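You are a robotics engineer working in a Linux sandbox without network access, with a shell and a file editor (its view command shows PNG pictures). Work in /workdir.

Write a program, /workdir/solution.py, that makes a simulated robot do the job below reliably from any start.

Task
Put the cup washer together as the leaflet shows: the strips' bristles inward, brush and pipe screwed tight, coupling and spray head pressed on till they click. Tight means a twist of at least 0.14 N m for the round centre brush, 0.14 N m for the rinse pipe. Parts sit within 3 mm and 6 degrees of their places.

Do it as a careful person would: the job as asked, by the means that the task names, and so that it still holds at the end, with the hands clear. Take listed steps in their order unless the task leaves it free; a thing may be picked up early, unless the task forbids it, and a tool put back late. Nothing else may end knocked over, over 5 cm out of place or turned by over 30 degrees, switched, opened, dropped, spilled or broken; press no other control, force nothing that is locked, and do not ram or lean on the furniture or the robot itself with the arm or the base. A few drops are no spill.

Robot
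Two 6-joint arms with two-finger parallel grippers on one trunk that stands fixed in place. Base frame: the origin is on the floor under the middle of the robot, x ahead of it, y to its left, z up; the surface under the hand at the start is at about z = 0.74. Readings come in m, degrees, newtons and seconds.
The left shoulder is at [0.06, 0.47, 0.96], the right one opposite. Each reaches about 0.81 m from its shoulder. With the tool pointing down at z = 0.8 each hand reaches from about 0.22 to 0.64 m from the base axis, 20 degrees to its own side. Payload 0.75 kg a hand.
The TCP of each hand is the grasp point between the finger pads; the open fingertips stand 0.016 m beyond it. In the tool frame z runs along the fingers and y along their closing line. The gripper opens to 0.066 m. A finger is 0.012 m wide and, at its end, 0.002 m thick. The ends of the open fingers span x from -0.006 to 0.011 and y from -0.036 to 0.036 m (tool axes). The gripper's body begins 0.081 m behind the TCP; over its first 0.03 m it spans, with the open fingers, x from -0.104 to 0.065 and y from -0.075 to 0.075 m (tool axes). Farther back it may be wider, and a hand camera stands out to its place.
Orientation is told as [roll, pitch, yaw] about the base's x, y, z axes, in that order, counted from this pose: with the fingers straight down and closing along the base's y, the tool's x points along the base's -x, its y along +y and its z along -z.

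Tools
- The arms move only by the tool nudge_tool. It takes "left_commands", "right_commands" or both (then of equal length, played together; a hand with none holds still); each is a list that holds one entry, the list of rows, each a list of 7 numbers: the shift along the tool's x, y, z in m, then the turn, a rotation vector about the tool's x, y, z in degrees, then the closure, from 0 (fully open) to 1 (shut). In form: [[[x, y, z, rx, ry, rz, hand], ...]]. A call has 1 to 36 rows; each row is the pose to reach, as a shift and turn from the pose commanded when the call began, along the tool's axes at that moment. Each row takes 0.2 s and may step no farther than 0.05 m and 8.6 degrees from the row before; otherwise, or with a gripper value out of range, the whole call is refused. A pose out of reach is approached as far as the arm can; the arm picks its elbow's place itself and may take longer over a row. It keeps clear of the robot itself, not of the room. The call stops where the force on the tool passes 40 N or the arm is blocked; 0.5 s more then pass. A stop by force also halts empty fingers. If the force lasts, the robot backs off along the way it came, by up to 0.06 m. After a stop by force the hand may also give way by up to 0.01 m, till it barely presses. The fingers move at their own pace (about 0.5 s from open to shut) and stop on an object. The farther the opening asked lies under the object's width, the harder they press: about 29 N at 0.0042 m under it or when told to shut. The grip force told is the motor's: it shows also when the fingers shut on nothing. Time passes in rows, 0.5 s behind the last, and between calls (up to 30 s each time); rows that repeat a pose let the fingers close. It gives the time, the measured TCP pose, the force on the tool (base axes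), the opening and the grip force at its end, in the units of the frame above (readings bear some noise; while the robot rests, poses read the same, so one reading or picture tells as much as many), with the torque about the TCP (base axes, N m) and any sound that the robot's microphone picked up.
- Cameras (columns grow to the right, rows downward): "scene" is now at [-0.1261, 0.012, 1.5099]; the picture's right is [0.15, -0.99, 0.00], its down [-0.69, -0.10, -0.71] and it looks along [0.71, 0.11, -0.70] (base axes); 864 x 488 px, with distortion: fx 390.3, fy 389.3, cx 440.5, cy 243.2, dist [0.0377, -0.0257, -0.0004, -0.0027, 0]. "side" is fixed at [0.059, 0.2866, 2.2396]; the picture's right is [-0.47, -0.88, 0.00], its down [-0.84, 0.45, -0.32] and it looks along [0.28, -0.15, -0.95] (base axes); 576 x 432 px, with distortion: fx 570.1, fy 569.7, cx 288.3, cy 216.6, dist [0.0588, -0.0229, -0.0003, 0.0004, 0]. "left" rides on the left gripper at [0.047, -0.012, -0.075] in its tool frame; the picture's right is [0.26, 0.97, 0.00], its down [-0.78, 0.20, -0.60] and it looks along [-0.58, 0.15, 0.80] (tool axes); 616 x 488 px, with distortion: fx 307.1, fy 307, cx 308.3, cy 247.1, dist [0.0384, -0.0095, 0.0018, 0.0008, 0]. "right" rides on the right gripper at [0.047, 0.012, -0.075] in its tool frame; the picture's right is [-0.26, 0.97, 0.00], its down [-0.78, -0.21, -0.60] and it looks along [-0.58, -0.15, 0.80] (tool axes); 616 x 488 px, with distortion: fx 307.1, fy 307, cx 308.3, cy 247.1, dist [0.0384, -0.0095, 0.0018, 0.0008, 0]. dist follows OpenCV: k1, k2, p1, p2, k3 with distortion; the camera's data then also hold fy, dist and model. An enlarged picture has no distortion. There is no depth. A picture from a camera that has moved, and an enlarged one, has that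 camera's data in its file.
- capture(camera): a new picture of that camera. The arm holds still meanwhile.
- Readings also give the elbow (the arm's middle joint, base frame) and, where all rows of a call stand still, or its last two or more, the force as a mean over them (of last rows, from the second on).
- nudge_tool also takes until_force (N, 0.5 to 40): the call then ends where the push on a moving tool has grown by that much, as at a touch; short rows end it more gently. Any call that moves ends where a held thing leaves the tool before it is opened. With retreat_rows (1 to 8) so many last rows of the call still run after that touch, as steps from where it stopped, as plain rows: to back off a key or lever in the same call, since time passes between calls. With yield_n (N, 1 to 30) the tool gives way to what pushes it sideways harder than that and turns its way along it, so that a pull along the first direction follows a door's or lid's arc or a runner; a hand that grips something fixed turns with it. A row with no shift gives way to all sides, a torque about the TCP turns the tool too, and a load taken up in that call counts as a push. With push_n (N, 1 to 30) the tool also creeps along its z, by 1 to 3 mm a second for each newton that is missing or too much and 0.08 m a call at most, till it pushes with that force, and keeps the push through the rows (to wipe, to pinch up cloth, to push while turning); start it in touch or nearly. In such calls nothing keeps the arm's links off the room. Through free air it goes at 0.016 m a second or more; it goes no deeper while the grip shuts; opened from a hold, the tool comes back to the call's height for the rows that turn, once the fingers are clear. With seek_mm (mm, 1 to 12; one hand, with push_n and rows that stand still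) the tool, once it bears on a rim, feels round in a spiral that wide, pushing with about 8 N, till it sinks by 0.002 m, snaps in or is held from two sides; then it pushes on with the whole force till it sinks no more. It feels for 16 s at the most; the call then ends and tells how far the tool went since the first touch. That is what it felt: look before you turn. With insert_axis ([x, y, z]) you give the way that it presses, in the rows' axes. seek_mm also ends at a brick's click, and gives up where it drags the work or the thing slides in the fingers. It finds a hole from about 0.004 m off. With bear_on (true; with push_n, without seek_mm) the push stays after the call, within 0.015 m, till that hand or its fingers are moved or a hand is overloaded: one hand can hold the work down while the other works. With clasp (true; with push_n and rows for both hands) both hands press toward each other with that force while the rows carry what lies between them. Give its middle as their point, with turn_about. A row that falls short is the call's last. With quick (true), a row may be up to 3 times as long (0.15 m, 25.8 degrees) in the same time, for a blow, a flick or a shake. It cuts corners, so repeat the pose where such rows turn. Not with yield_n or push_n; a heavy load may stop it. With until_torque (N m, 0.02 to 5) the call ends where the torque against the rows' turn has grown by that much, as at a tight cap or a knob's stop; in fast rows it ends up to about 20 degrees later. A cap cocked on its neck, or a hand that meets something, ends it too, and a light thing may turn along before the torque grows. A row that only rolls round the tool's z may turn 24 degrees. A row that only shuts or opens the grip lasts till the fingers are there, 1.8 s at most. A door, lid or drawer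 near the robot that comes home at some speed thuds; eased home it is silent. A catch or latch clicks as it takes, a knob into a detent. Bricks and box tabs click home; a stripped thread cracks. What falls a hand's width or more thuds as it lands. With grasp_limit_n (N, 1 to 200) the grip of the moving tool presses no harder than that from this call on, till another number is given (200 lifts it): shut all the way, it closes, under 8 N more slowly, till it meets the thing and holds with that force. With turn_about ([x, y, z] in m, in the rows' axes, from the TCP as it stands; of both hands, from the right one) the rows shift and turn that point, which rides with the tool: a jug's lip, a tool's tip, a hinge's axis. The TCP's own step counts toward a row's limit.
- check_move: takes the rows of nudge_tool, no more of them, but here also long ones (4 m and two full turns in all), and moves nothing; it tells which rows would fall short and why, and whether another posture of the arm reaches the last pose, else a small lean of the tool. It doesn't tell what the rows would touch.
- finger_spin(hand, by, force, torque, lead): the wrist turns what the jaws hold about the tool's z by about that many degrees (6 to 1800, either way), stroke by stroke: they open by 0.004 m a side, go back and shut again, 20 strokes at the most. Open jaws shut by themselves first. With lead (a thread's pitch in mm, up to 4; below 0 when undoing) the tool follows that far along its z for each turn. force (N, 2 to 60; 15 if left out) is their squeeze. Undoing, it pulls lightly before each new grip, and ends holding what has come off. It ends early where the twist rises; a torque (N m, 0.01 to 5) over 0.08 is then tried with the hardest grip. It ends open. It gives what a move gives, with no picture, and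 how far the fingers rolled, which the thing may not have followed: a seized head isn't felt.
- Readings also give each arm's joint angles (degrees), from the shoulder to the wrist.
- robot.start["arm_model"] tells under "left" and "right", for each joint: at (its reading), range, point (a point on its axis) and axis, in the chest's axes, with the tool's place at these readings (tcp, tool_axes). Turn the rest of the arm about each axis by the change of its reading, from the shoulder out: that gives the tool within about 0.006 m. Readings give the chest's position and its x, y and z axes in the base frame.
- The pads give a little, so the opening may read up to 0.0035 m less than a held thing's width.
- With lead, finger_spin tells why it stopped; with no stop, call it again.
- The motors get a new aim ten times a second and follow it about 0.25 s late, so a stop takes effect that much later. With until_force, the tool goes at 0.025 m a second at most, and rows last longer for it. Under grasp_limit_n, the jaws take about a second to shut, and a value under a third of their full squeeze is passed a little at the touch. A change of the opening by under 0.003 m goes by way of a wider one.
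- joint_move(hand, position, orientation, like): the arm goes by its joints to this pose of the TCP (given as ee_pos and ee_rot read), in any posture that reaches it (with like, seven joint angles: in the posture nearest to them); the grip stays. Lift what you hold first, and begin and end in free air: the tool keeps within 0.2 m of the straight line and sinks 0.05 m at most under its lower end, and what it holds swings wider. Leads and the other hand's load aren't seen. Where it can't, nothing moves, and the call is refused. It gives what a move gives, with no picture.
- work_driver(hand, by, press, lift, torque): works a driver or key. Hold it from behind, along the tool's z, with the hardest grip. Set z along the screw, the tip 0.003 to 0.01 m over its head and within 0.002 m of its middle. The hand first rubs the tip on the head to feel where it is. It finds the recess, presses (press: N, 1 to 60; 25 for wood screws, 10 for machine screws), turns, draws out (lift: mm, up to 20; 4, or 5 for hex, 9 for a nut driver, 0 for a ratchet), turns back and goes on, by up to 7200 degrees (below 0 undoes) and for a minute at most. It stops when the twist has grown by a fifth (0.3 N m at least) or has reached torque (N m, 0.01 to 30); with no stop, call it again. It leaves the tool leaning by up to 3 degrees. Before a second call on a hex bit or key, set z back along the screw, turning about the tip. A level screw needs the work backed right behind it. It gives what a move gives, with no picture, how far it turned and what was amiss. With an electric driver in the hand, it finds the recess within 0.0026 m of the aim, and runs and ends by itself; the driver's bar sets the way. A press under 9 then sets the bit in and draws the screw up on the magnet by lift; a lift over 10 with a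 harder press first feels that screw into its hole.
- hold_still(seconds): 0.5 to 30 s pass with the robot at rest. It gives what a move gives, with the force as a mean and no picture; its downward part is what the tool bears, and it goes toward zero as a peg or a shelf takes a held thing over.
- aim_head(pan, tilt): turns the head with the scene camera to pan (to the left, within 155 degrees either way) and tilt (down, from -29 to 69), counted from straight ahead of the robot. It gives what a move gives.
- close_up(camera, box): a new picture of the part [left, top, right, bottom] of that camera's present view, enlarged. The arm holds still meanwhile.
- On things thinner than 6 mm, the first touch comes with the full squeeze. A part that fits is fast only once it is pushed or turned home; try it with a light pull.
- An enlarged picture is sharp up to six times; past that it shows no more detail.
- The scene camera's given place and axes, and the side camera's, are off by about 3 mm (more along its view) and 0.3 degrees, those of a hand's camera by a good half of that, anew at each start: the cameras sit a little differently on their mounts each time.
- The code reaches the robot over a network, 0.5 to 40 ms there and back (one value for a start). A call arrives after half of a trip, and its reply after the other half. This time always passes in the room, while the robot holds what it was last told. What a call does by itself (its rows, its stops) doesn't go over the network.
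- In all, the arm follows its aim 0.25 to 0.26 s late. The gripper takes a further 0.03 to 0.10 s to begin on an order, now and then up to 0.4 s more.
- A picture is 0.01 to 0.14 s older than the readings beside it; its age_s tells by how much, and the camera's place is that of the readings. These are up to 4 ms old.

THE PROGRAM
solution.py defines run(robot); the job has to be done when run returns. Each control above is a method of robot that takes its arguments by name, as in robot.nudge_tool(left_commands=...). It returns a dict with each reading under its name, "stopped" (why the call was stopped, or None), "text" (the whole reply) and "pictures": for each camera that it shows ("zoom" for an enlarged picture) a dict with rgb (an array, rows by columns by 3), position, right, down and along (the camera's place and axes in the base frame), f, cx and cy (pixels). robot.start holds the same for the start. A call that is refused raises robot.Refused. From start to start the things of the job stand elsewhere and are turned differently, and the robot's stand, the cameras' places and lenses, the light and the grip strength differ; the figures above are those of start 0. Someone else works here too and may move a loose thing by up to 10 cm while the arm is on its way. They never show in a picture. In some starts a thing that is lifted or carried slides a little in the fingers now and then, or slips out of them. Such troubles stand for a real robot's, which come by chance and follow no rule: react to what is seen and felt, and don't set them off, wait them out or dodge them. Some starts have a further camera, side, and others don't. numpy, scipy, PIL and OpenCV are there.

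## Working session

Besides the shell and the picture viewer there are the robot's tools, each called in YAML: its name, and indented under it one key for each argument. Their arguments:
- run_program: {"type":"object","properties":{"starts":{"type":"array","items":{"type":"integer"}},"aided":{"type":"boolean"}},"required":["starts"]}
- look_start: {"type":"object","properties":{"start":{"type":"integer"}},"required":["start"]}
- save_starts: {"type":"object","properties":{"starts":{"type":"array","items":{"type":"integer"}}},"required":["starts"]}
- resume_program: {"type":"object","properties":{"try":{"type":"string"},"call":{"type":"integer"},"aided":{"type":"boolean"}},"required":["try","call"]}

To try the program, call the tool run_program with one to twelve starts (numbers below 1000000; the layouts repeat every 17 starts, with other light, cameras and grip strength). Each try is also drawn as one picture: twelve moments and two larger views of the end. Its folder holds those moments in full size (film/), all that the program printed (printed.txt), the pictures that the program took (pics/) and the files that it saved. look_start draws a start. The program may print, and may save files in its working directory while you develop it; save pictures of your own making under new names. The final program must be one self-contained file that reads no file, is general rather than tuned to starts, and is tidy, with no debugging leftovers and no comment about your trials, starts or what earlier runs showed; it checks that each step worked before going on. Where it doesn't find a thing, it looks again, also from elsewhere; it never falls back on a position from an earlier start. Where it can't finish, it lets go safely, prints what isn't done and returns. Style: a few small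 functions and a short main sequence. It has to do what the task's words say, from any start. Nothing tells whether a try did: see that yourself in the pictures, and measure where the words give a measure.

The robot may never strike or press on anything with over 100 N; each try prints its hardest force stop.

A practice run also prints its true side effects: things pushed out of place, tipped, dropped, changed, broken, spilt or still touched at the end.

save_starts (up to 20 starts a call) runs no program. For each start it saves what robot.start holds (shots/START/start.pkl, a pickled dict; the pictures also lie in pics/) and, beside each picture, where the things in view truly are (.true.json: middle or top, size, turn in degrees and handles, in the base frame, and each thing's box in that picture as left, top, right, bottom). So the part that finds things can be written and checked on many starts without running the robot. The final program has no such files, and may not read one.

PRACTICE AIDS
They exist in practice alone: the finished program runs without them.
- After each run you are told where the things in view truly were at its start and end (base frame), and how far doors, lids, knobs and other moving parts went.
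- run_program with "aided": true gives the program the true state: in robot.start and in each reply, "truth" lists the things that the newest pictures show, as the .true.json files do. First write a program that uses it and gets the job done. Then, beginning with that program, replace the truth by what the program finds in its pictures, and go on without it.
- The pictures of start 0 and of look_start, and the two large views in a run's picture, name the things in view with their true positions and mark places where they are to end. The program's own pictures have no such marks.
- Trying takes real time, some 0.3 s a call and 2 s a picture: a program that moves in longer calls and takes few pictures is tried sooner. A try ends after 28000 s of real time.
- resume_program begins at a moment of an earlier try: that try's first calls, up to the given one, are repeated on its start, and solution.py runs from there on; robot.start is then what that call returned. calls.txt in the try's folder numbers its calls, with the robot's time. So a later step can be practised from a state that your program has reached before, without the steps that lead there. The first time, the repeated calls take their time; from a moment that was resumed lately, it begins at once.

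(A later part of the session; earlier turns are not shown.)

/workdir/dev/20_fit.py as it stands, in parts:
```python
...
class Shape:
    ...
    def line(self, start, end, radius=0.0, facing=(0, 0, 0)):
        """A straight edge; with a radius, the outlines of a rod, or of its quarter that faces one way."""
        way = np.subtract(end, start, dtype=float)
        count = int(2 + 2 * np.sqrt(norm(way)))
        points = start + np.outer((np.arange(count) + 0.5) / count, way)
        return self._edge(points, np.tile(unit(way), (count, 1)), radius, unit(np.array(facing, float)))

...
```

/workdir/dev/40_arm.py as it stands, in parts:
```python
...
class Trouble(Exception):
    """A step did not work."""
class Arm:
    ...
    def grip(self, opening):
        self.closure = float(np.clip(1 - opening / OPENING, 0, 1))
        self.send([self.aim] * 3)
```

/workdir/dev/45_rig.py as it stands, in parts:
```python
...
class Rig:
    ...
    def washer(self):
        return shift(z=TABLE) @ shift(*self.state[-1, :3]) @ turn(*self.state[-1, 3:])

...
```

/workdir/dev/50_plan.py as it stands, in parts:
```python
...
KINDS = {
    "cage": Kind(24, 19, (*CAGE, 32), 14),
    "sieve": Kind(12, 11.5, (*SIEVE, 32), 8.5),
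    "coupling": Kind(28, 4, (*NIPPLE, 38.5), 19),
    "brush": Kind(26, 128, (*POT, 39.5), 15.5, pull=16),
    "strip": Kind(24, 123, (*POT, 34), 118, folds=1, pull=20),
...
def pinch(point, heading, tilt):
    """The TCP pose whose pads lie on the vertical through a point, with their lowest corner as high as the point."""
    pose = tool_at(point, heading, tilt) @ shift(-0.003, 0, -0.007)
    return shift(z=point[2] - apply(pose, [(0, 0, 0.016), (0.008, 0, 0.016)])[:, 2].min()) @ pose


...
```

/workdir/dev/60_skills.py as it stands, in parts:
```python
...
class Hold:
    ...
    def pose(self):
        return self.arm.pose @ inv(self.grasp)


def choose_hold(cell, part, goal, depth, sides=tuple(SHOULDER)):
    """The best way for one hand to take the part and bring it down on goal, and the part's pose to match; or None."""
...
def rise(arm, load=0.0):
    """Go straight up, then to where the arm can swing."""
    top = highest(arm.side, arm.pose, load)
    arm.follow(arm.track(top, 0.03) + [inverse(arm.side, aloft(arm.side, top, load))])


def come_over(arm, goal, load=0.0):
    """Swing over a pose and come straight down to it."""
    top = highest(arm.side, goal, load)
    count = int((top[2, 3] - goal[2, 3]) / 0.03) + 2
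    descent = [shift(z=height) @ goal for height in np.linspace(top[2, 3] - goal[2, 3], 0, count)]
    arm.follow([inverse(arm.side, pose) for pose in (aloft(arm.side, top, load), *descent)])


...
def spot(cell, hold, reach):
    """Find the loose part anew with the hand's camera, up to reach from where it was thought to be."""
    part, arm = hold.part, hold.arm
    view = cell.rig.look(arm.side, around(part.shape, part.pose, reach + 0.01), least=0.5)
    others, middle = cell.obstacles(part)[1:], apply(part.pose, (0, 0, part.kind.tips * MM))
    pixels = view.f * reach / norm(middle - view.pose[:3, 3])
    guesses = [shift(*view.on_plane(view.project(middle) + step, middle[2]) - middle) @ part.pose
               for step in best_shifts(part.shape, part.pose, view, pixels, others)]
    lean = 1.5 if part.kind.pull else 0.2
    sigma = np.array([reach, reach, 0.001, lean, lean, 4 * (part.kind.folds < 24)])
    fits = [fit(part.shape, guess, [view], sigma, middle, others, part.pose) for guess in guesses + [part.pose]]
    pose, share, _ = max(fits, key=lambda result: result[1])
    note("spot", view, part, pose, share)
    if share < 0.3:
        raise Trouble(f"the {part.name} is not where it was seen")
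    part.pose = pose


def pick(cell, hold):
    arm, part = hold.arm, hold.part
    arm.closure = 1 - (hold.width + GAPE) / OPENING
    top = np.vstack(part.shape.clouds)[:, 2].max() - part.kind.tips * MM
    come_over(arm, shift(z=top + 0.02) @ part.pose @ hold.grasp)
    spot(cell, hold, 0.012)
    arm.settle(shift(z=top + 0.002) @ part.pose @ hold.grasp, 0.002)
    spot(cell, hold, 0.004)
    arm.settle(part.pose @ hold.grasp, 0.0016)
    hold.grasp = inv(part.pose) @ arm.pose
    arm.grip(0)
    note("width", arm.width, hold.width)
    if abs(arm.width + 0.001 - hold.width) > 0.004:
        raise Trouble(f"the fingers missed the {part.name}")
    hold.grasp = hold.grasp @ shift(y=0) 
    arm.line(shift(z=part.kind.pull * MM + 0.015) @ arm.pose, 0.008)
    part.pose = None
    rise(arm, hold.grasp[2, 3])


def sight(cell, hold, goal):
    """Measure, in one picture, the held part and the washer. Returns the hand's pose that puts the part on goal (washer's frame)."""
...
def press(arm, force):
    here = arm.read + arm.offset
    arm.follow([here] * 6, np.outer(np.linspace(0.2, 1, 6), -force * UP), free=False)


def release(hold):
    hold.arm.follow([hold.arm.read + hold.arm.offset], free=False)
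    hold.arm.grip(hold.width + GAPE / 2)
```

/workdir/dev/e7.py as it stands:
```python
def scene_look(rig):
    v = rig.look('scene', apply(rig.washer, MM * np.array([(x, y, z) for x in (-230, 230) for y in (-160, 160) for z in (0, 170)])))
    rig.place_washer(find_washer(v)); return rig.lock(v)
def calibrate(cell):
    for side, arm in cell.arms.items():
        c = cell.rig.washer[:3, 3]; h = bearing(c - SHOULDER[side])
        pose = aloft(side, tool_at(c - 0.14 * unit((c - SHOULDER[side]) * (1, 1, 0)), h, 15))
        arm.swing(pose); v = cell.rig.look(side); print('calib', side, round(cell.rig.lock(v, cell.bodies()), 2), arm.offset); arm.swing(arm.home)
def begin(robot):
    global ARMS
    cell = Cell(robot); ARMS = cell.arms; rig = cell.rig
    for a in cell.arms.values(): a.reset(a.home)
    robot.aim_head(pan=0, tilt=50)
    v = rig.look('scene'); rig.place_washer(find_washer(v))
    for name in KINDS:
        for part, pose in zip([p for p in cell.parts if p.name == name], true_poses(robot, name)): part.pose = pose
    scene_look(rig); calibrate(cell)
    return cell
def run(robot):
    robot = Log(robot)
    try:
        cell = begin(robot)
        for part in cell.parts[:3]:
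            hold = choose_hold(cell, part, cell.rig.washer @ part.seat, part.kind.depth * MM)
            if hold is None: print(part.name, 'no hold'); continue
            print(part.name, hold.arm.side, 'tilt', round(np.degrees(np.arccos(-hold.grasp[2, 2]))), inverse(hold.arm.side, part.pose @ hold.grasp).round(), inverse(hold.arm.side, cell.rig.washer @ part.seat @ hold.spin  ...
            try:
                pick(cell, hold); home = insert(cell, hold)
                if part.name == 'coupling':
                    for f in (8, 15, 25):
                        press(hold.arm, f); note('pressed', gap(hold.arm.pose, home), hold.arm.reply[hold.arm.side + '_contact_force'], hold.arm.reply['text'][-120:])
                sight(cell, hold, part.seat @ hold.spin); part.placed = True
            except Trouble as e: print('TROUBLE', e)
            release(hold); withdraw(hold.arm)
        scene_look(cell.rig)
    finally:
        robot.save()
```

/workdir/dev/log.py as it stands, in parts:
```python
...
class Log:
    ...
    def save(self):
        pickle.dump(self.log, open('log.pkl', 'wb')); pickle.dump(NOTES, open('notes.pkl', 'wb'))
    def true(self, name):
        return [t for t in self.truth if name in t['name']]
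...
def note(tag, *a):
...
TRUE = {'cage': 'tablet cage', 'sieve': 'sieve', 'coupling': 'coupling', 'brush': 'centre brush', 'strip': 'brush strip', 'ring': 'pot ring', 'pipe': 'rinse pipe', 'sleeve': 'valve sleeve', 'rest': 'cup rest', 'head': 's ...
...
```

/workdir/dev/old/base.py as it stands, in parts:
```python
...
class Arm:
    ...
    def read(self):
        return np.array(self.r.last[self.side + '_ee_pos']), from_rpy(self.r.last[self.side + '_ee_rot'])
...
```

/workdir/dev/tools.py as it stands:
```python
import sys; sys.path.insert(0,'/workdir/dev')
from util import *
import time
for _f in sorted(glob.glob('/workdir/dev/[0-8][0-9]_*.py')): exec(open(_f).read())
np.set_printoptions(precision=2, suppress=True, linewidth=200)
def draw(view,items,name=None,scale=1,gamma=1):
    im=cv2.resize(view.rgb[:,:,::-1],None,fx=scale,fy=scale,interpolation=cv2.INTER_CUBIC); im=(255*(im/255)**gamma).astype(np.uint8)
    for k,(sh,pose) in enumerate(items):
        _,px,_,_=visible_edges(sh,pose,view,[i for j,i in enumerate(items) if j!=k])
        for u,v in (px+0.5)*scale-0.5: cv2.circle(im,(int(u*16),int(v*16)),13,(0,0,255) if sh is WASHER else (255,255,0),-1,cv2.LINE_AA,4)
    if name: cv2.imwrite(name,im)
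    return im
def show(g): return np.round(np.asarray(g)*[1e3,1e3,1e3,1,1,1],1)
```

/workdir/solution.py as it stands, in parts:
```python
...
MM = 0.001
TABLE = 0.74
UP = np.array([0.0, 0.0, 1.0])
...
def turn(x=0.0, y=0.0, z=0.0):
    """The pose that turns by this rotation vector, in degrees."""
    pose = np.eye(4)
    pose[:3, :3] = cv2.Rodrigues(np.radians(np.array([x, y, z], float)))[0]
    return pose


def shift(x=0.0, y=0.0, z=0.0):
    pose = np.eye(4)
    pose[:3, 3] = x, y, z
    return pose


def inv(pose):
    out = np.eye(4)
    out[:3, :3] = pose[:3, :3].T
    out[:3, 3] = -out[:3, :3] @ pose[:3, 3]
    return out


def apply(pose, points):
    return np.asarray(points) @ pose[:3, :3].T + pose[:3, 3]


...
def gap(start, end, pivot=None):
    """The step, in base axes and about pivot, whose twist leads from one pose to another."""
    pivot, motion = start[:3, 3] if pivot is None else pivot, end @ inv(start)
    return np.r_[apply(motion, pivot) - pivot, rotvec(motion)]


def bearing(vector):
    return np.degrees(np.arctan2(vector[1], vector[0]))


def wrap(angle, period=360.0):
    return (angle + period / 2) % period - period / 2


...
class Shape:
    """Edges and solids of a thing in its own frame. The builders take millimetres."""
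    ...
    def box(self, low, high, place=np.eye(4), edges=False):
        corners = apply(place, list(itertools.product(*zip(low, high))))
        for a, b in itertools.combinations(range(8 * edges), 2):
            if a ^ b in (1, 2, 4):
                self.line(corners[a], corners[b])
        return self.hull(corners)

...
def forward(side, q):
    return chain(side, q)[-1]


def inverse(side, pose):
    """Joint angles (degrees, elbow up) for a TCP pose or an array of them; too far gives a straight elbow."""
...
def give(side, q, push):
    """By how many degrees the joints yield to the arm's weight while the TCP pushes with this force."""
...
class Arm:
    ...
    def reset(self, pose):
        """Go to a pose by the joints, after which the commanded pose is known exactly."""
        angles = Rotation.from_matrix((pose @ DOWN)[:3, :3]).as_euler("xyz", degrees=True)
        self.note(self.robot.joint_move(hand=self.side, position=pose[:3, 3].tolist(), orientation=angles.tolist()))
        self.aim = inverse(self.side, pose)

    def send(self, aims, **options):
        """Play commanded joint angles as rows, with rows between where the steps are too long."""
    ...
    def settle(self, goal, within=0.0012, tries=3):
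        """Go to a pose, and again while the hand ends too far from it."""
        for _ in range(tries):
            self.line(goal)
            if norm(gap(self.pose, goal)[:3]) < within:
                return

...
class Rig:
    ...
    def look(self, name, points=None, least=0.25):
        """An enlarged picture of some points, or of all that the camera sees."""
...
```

View /workdir/view/lay0.png

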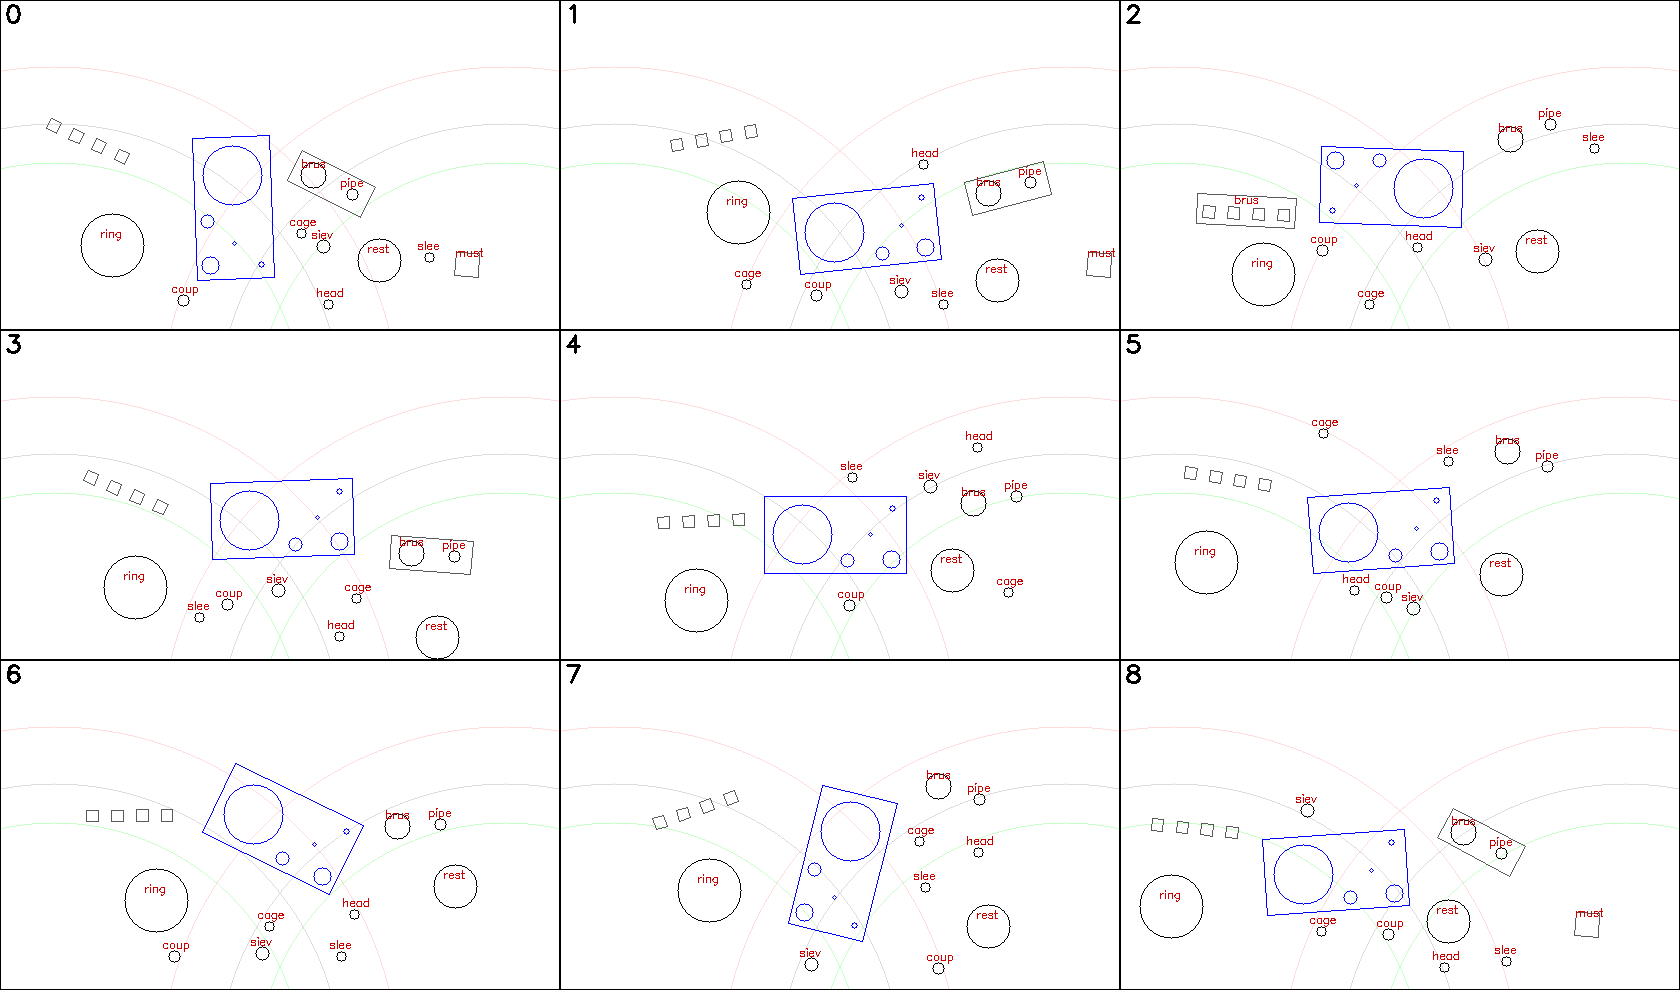

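View /workdir/view/lay1.png

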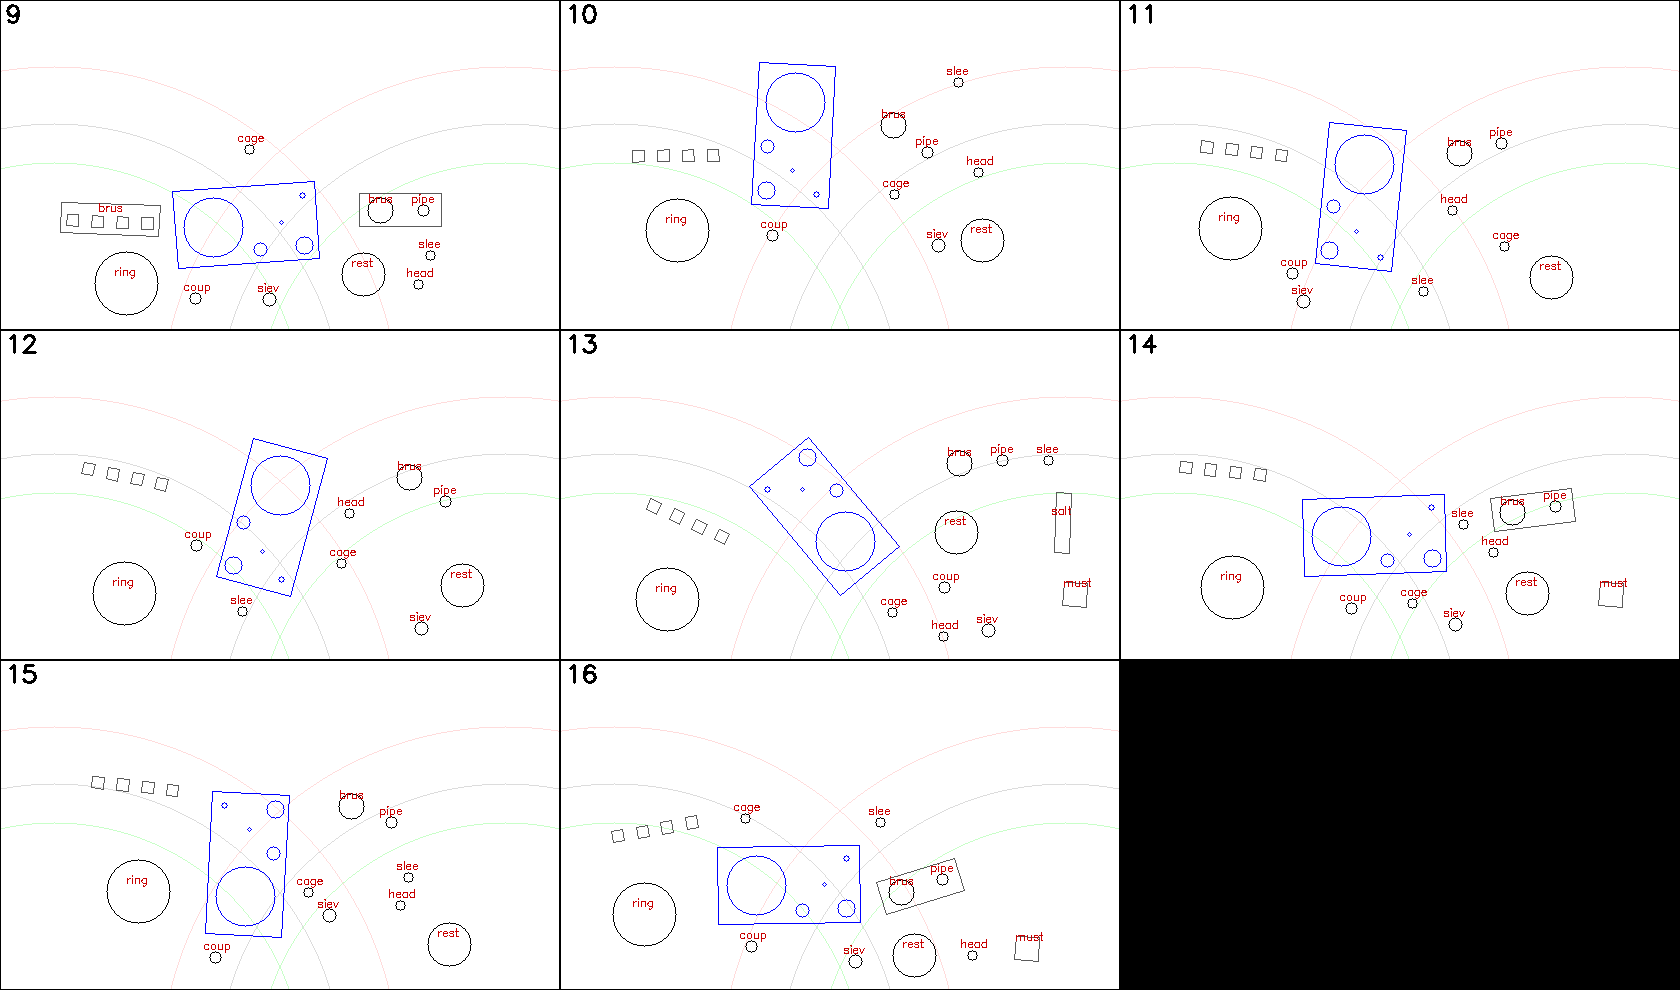

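```bash
cd /workdir; python3 - <<'E'
import re
s=open('dev/e7.py').read()
open('dev/begin.py','w').write(s[:s.index('def run(robot)')].replace("    scene_look(rig); calibrate(cell)\n","""    strips = [p.pose for p in cell.parts if p.name == 'strip']
    mid = np.mean([p[:3, 3] for p in strips], 0)
    cell.stands.append((Shape().box((-32, -103, 0), (32, 103, 34)), shift(*mid[:2], TABLE) @ turn(z=bearing(strips[0][:3, 0])) @ shift(x=0.003)))
    b, p = [q.pose[:3, 3] for q in cell.parts if q.name in ('brush', 'pipe')]
    cell.stands.append((Shape().box((-82, -35, 0), (88, 35, 16)), shift(*(b + p)[:2] / 2, TABLE) @ turn(z=bearing(b - p))))
    scene_look(rig); calibrate(cell)
""")+'''
def said(reply):
    keep = [l for l in reply['text'].split('\\n') if not re.match(r'(t:|left|right|chest|head pan)', l)]
    return ' | '.join(keep)[:400]
import re
def P(cell, name, k=0): return [p for p in cell.parts if p.name == name][k]
def told(hold):
    part = hold.part
    print(part.name, hold.arm.side, 'tilt', round(np.degrees(np.arccos(-hold.grasp[2, 2]))), inverse(hold.arm.side, part.pose @ hold.grasp).round(), inverse(hold.arm.side, CELL.rig.washer @ part.seat @ hold.spin @ hold.grasp).round())
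def truth_in_seat(cell, part):
    cell.rig.look('scene'); w = LOG.true('cup washer')[0]; W = shift(*w['centre'][:2], TABLE) @ turn(z=w['yaw'])
    for t in LOG.true(TRUE[part.name]):
        if 'holder' not in t['name']: print('   TRUE', t['name'], 'xy', (apply(inv(W), t['centre']) * 1e3)[:2].round(1), 'foot', round(t['foot_top_z'][0] * 1e3 - 740), 'tilt', t['tilt'], 'yaw', wrap(t['yaw'] - w['yaw']))
''')
E
sed -i 's/    global ARMS$/    global ARMS, CELL/; s/cell = Cell(robot); ARMS/CELL = cell = Cell(robot); ARMS/' dev/begin.py
cat > dev/build.sh <<'E'
#!/bin/bash
# build.sh [dev file...]: final modules, plus the log wrapper and an experiment if named
cd /workdir
if [ $# -gt 0 ]; then cat dev/[0-8][0-9]_*.py dev/log.py dev/begin.py "$@" > solution.py; else cat dev/[0-9][0-9]_*.py > solution.py; fi
python3 -m py_compile solution.py && wc -l solution.py
E
cat > dev/e8.py <<'E'
def seek(arm, force, width):
    down = forward(arm.side, arm.aim)[:3, :3].T @ -UP; p0 = arm.pose; t0 = arm.reply['t']
    arm.send([arm.aim] * 3, push_n=force, seek_mm=width, insert_axis=down.tolist())
    arm.aim = arm.read + give(arm.side, arm.read, np.zeros(3))
    note('seek', gap(p0, arm.pose), round(arm.reply['t'] - t0, 1), arm.reply[arm.side + '_contact_force'], arm.reply['stopped'], said(arm.reply))
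def hover(cell, hold):
    arm, part = hold.arm, hold.part
    seat, depth = part.seat @ hold.spin, part.kind.depth * MM
    come_over(arm, shift(z=depth + 0.015) @ cell.rig.washer @ seat @ hold.grasp, hold.grasp[2, 3])
    home = sight(cell, hold, seat)
    arm.settle(shift(z=depth + 0.003) @ home)
    home = sight(cell, hold, seat)
    arm.settle(shift(z=depth + 0.002) @ home, 0.0009, 4)
    note("hover", gap(arm.pose, home))
    return home
def spin(arm, by, **kw):
    p0 = arm.pose; t0 = arm.reply['t']
    arm.note(arm.robot.finger_spin(hand=arm.side, by=by, **kw)); arm.aim = arm.read + give(arm.side, arm.read, np.zeros(3))
    note('spin', gap(p0, arm.pose), round(arm.reply['t'] - t0, 1), arm.width, arm.reply[arm.side + '_contact_force'], arm.reply[arm.side + '_moment'], arm.reply['stopped'], said(arm.reply))
def run(robot):
    robot = Log(robot)
    try:
        cell = begin(robot)
        for name in ('coupling', 'pipe', 'sleeve', 'rest', 'head'):
            part = P(cell, name)
            hold = choose_hold(cell, part, cell.rig.washer @ part.seat, part.kind.depth * MM) if name != 'pipe' else vertical(cell, part)
            if hold is None: print(part.name, 'no hold'); continue
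            told(hold); arm = hold.arm
            try:
                pick(cell, hold); home = hover(cell, hold)
                seek(arm, 25 if name in ('coupling', 'head') else 8, 3)
                sight(cell, hold, part.seat @ hold.spin); part.placed = True
                if name == 'pipe':
                    truth_in_seat(cell, part)
                    for k in range(3):
                        spin(arm, 1080, lead=2.5, torque=0.2, force=20); truth_in_seat(cell, part)
            except Trouble as e: print('TROUBLE', e)
            release(hold); rise(arm); arm.reset(arm.home)
            truth_in_seat(cell, part)
        scene_look(cell.rig)
    finally:
        robot.save()
def vertical(cell, part):
    part.grasps = lambda: [(pinch((0, 0, part.kind.tips * MM), 0, 0), 0, part.kind.width * MM)]
    return choose_hold(cell, part, cell.rig.washer @ part.seat, part.kind.depth * MM)
E
sed -i 's/(\*CAGE, 32), 14/(*CAGE, 34), 12/; s/(\*SIEVE, 32), 8.5/(*SIEVE, 34), 6.5/' dev/50_plan.py
sed -i '/hold.grasp = hold.grasp @ shift(y=0)/d; s/sigma = np.array(\[reach, reach, 0.001, lean/sigma = np.array([reach, reach, 0.002, lean/' dev/60_skills.py
dev/build.sh dev/e8.py
```

```text
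1006 solution.py
```

run_program:
  starts: [9]
  aided: true

```text
start 9: the program ran to its end; ended at 215 s after 113 calls; force stops 0; side effects: none; picture: runs/012_start9/film.png
truly, at the start (base frame, m): blue cup washer middle [0.448, 0.07, 0.817], turned -86.0 degrees; brush strip middle [0.458, 0.432, 0.826], turned -92.0 degrees; brush strip middle [0.455, 0.38, 0.826], turned -92.0 degrees; brush strip middle [0.453, 0.328, 0.826], turned -92.0 degrees; brush strip middle [0.451, 0.276, 0.826], turned -92.0 degrees; grey pot ring middle [0.326, 0.32, 0.757], turned 79.0 degrees; drain sieve middle [0.292, 0.022, 0.754], turned 173.0 degrees; orange tablet cage middle [0.605, 0.063, 0.759], turned 145.0 degrees; white valve sleeve middle [0.384, -0.314, 0.753], turned -55.0 degrees; green cup rest middle [0.345, -0.174, 0.749], turned -28.0 degrees; round centre brush middle [0.479, -0.209, 0.831], turned 90.0 degrees; brass hose coupling middle [0.294, 0.177, 0.768], turned -14.0 degrees; rinse pipe middle [0.479, -0.299, 0.818], turned 90.0 degrees; yellow spray head middle [0.323, -0.288, 0.751], turned -87.0 degrees; peg holder middle [0.479, -0.251, 0.755], turned -90.0 degrees; brush strip holder middle [0.46, 0.354, 0.757], turned -92.0 degrees
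truly, at the end (base frame, m): blue cup washer middle [0.448, 0.07, 0.817], turned -86.0 degrees; brush strip middle [0.458, 0.432, 0.826], turned -92.0 degrees; brush strip middle [0.455, 0.38, 0.826], turned -92.0 degrees; brush strip middle [0.453, 0.328, 0.826], turned -92.0 degrees; brush strip middle [0.451, 0.276, 0.826], turned -92.0 degrees; grey pot ring middle [0.326, 0.32, 0.757], turned 79.0 degrees; drain sieve middle [0.292, 0.022, 0.754], turned 173.0 degrees; orange tablet cage middle [0.605, 0.063, 0.759], turned 145.0 degrees; white valve sleeve middle [0.452, -0.005, 0.799], turned 47.0 degrees; green cup rest middle [0.453, 0.001, 0.821], turned 96.0 degrees; round centre brush middle [0.479, -0.209, 0.831], turned 90.0 degrees; brass hose coupling middle [0.511, -0.046, 0.809], turned -117.0 degrees; rinse pipe middle [0.479, -0.299, 0.818], turned 90.0 degrees; yellow spray head middle [0.455, -0.003, 0.841], turned 154.0 degrees; herb dip middle [0.315, -0.535, 0.751], turned -89.0 degrees; mustard dip middle [0.315, -0.44, 0.751], turned -93.0 degrees
went since the first touch: [-0.0001, 0.0006, -0.0116] | stopped in row 3 (left hand): it sank and bears again, or is held from two sides; the commanded pose is now the measured one
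31  held 0.43 [-0.6  0.6  1.2  0.5 -1.2  0. ] lock 0.84 part in seat [-0.6 -0.4 10.7  0.6 -5.7  0.5]
   TRUE brass hose coupling xy [120.1  54.8] foot 41 tilt 0 yaw -31.0
pipe no hold
sleeve right tilt 20 [ 37.  27. 120. -33.  39. 118.] [50. 47. 63. -0. 50.  1.]
38  spot sleeve 0.79 [-3.2 -3.1  0.9 -0.  -0.   0. ]
41  spot sleeve 0.63 [ 0.2  0.3  0.2 -0.  -0.   0. ]
43  width 0.0228 0.024
47  held 0.7 [-0.2  0.3  0.   1.8 -2.6 -0. ] lock 0.71 part in seat [  4.3  -5.  125.3  -0.7  -3.7  -0.8]
51  held 0.75 [-0.1  0.1  0.3  0.6 -0.5 -0. ] lock 0.67 part in seat [  0.6  -0.1 105.8  -0.2  -0.3  -0.5]
53  hover [   0.1   -0.6 -106.5    0.     0.1   -0. ]
54  seek [ -0.1  -0.5 -71.7   0.6  -0.5  -0.3] 12.5 [0.7, -0.9, 1.4] None 
55  held 0.77 [-0.   0.   0.1  0.1 -0.2  0. ] lock 0.55 part in seat [-0.3 -0.6 34.1 -0.1 -1.1 -0.4]
   TRUE white valve sleeve xy [74.1 -1.2] foot 46 tilt 0 yaw 133.0
rest right tilt 20 [ 54.  38.  96. -19.  59. 138.] [50. 45. 63. -0. 52.  1.]
62  spot rest 0.5 [-2.5 -3.5  1.  -0.  -0.  -0.3]
65  spot rest 0.52 [ 0.1  0.7  0.2 -0.   0.  -0.1]
67  width 0.0243 0.026000000000000002
71  held 0.55 [ 1.   1.7  0.5  0.1 -0.6 -0.2] lock 0.86 part in seat [ 1.2  3.7 95.2  0.5 -0.2 -0.2]
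75  held 0.59 [ 0.1 -0.1  0.2 -0.3 -0.3 -0.3] lock 0.88 part in seat [ 0.4  1.3 84.2 -0.2 -0.3 -0.4]
79  hover [  1.2   1.3 -79.5   0.3  -0.4   0. ]
80  seek [  1.5  -0.3 -67.4   1.   -1.   -0.4] 12.5 [0.9, -0.2, 0.6] None 
81  held 0.6 [ 0.2 -0.1  0.1 -0.4 -0.2 -0.1] lock 0.59 part in seat [ 0.9 -1.9 11.7 -0.1 -1.  -0.5]
   TRUE green cup rest xy [69.2  0.2] foot 72 tilt 0 yaw -178.0
head right tilt 20 [  27.   29.  116.   16.   52. -153.] [50. 41. 57. -0. 62.  1.]
88  spot head 0.85 [-5.8 -3.5 -0.4  0.  -0.  -0. ]
91  spot head 0.78 [ 0.3  0.2 -0.1  0.  -0.   0. ]
93  width 0.0224 0.024
97  held 0.82 [-0.7  0.9  0.9  0.   0.1  0. ] lock 0.81 part in seat [ 0.4 -2.3 33.4 -0.2 -0.5 -0.2]
101  held 0.86 [-0.2 -0.1  0.3  0.1 -0.2 -0. ] lock 0.74 part in seat [ 1.  -0.9 16.4 -0.3 -0.1 -0.1]
105  hover [  0.3  -0.3 -16.4  -0.    0.   -0.1]
106  seek [  0.3  -0.3 -68.9   0.5  -0.7  -0.2] 12.5 [-0.4, 0.3, -0.6] None 
107  held 0.87 [ 0.  -0.2 -0.2 -0.1 -0.2 -0. ] lock 0.6 part in seat [  0.7  -0.9 -53.4  -0.6  -0.7  -0.2]
   TRUE yellow spray head xy [73.3  1.9] foot 90 tilt 0 yaw -120.0
```

```bash
cd /workdir; head -16 runs/012_start9/printed.txt | cut -c1-420; python3 dev/shownotes.py 012 3 26 31 51 75 81 101
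```

```text
calib left 0.87 [ 0.46 -0.23 -0.13 -1.56 -0.84  0.68]
calib right 0.89 [-0.96 -0.29 -0.13  1.08  2.45 -3.14]
coupling left tilt 30 [ -64.   37.  102.   28.   62. -143.] [-50.  63.  40.   6.  47. -13.]
13  spot coupling 0.59 [ 1.9 -2.5  2.3  0.  -0.  -0. ]
15  spot coupling 0.65 [ 0.3 -0.2  0.2  0.  -0.   0. ]
17  width 0.0266 0.028
21  held 0.67 [-1.1  2.  -0.9  0.1  0.  -0. ] lock 0.75 part in seat [-3.5 -3.2 33.4 -0.1 -0.1 -0.2]
25  held 0.68 [ 0.2  0.1  0.  -0.  -0.2 -0. ] lock 0.72 part in seat [ 0.6 -1.3 22.7 -0.1 -0.5 -0.1]
29  hover [  1.4  -0.2 -21.2  -0.3  -0.2  -0.1]
30  seek [  0.4   0.1 -11.1  -4.   -3.8   0.3] 6.5 [0.9, 0.1, -4.2] stopped in row 3 (left hand): it sank and bears again, or is held from two sides; the commanded pose is now the measured one the left tool went since the first touch: [-0.0001, 0.0006, -0.0116] | stopped in row 3 (left hand): it sank and bears again, or is held from two sides; the commanded pose is now the measured one
31  held 0.43 [-0.6  0.6  1.2  0.5 -1.2  0. ] lock 0.84 part in seat [-0.6 -0.4 10.7  0.6 -5.7  0.5]
   TRUE brass hose coupling xy [120.1  54.8] foot 41 tilt 0 yaw -31.0
pipe no hold
sleeve right tilt 20 [ 37.  27. 120. -33.  39. 118.] [50. 47. 63. -0. 50.  1.]
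38  spot sleeve 0.79 [-3.2 -3.1  0.9 -0.  -0.   0. ]
41  spot sleeve 0.63 [ 0.2  0.3  0.2 -0.  -0.   0. ]Traceback (most recent call last):
  File "/workdir/dev/shownotes.py", line 17, in <module>
    else: im=cv2.imread(files[n])
                        ~~~~~^^^
KeyError: 26
```

View /workdir/view/a.png

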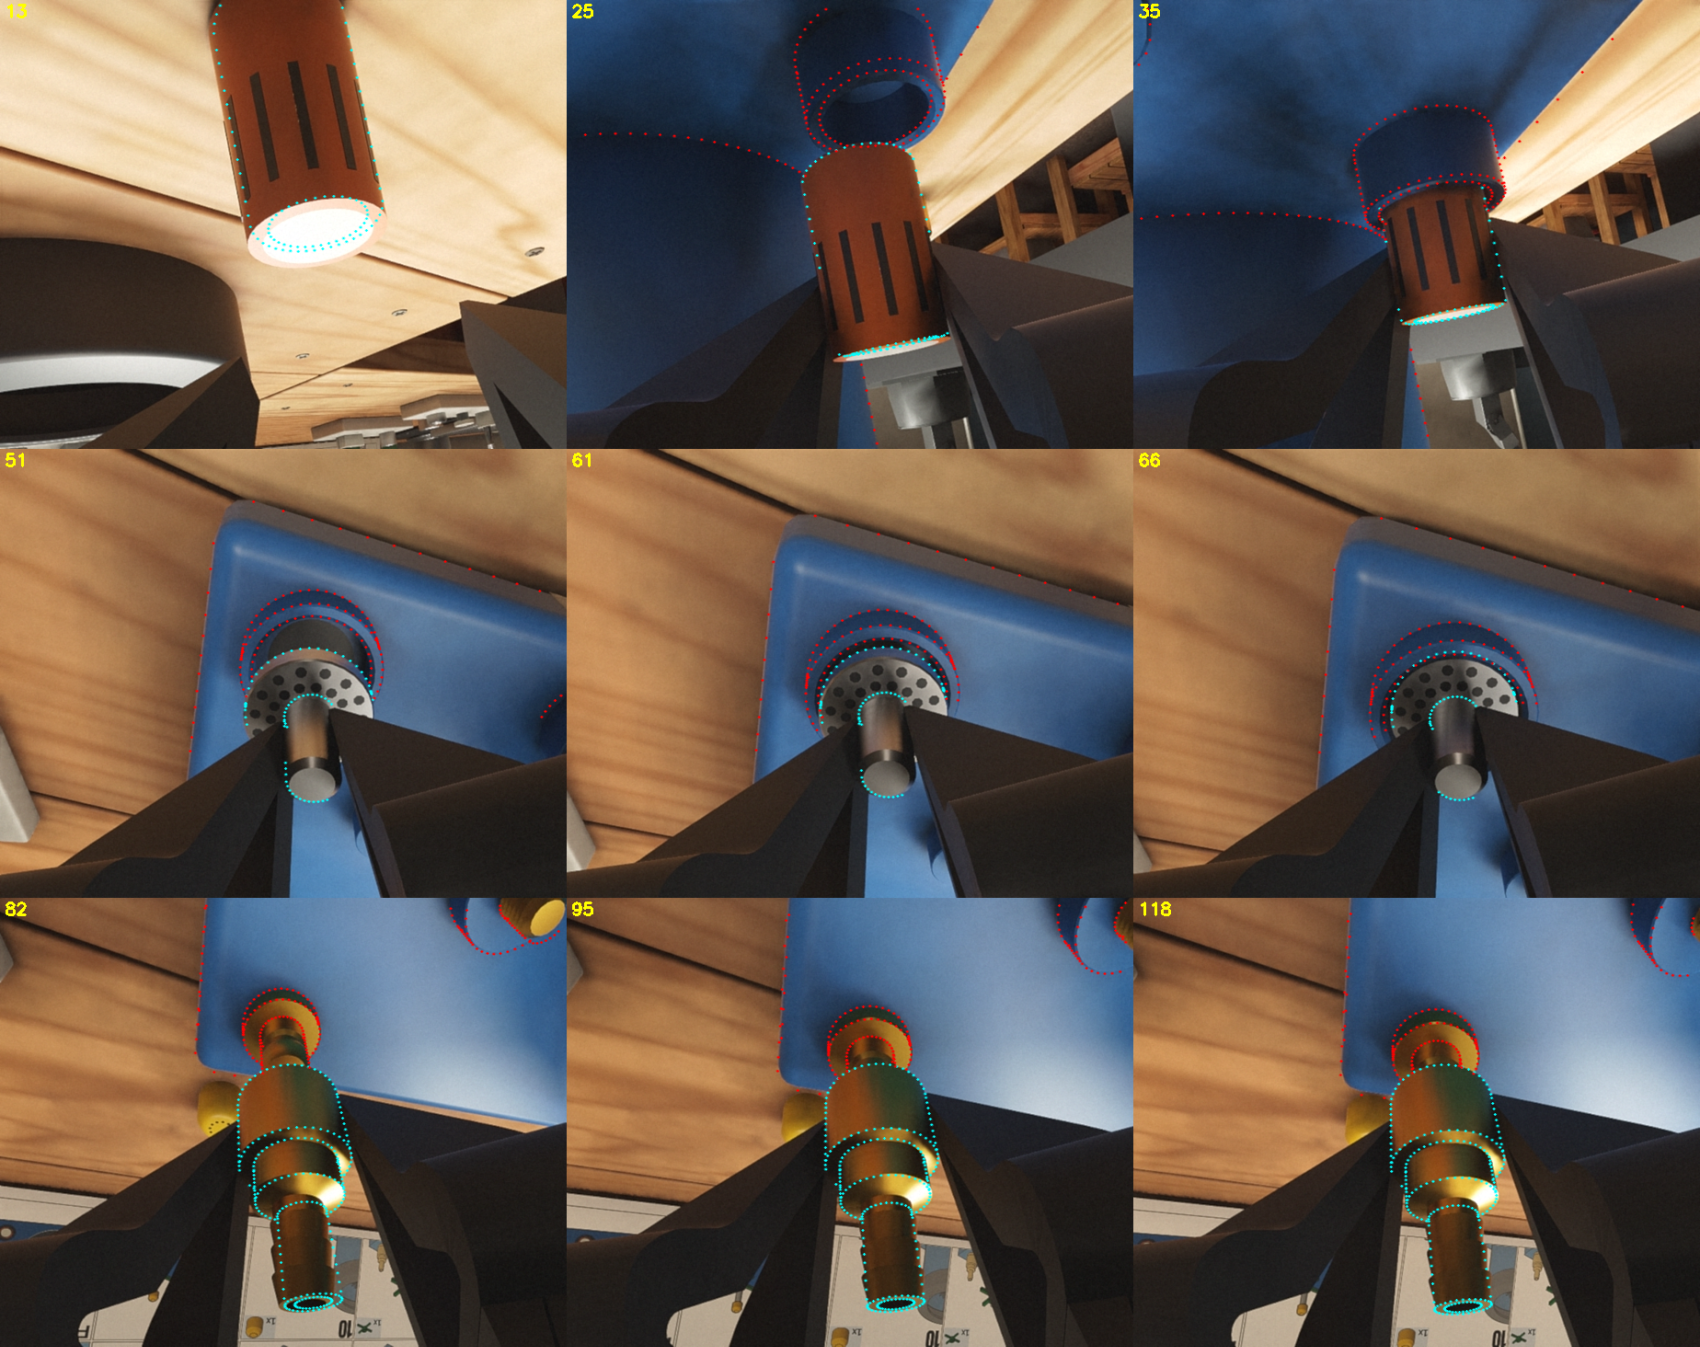

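```bash
cd /workdir
python3 - <<'E'
s=open('/workdir/dev/60_skills.py').read()
s=s.replace('''def pick(cell, hold):
    arm, part = hold.arm, hold.part
    arm.closure''','''def take(cell, hold):
    arm, part = hold.arm, hold.part
    arm.closure''').replace('''        raise Trouble(f"the fingers missed the {part.name}")
''','''        raise Trouble(f"the fingers missed the {part.name}")


def pick(cell, hold):
    arm, part = hold.arm, hold.part
    take(cell, hold)
''')
open('/workdir/dev/60_skills.py','w').write(s)
s=open('/workdir/dev/e8.py').read()
s=s[:s.index('def run(robot)')].replace("    arm.aim = arm.read + give(arm.side, arm.read, np.zeros(3))\n    note('seek'","    note('seek'")
s+='''
def screw(cell, part):
    part.placed = False; part.pose = cell.rig.washer @ part.seat @ shift(z=part.kind.depth * MM - 0.002)
    part.grasps = lambda: [(pinch((0, 0, part.kind.tips * MM), 0, 0) @ shift(x=0.003), 0, part.kind.width * MM)]
    hold = choose_hold(cell, part, part.pose, 0)
    if hold is None: print('no screw hold'); return
    told(hold); take(cell, hold); arm = hold.arm
    for k in range(3):
        spin(arm, 1080, lead=2.5, torque=0.2, force=20); truth_in_seat(cell, part)
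    cell.rig.look(arm.side)
    release(hold); rise(arm); arm.reset(arm.home); part.placed = True
def run(robot):
    robot = Log(robot)
    try:
        cell = begin(robot)
        for name in ('coupling', 'brush') if cell.rig.washer[1, 3] > 0 else ('pipe', 'sleeve', 'rest', 'head'):
            part = P(cell, name)
            hold = choose_hold(cell, part, cell.rig.washer @ part.seat, part.kind.depth * MM)
            if hold is None: print(part.name, 'no hold'); continue
            told(hold); arm = hold.arm
            try:
                pick(cell, hold); home = hover(cell, hold); depth = part.kind.depth * MM
                arm.line(shift(z=depth - 0.009) @ home, 0.003, free=False); note('entered', gap(arm.pose, home), arm.reply[arm.side + '_contact_force'])
                if arm.pose[2, 3] - home[2, 3] > depth - 0.006: seek(arm, 7, 3)
                else:
                    arm.line(shift(z=-0.003) @ home, 0.006, free=False); note('down', gap(arm.pose, home), arm.reply[arm.side + '_contact_force'])
                sight(cell, hold, part.seat @ hold.spin); part.placed = True
                truth_in_seat(cell, part)
                if name in ('coupling', 'head'):
                    release(hold); truth_in_seat(cell, part); arm.settle(shift(z=0.003) @ home); arm.grip(0)
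                    for f in (8, 14, 20, 26, 32):
                        press(arm, f); note('pressed', f, gap(arm.pose, home), arm.reply[arm.side + '_contact_force'], said(arm.reply))
                        if 'click' in arm.reply['text']: break
            except Trouble as e: print('TROUBLE', e)
            release(hold); rise(arm); arm.reset(arm.home)
            truth_in_seat(cell, part)
            if name in ('brush', 'pipe'): screw(cell, part)
        scene_look(cell.rig)
    finally:
        robot.save()
'''
open('/workdir/dev/e8.py','w').write(s)
E
sed -i 's/"brush": Kind(26, 128, (\*POT, 39.5), 15.5, pull=16)/"brush": Kind(26, 128, (*POT, 39.5), 15.5, pull=16)/' dev/50_plan.py
python3 - <<'E'
s=open('/workdir/dev/60_skills.py').read()
s=s.replace("    count = int((top[2, 3] - goal[2, 3]) / 0.03) + 2\n","    count = int((top[2, 3] - goal[2, 3]) / 0.03) + 2\n")
open('/workdir/dev/60_skills.py','w').write(s)
E
dev/build.sh dev/e8.py
```

```text
1024 solution.py
```

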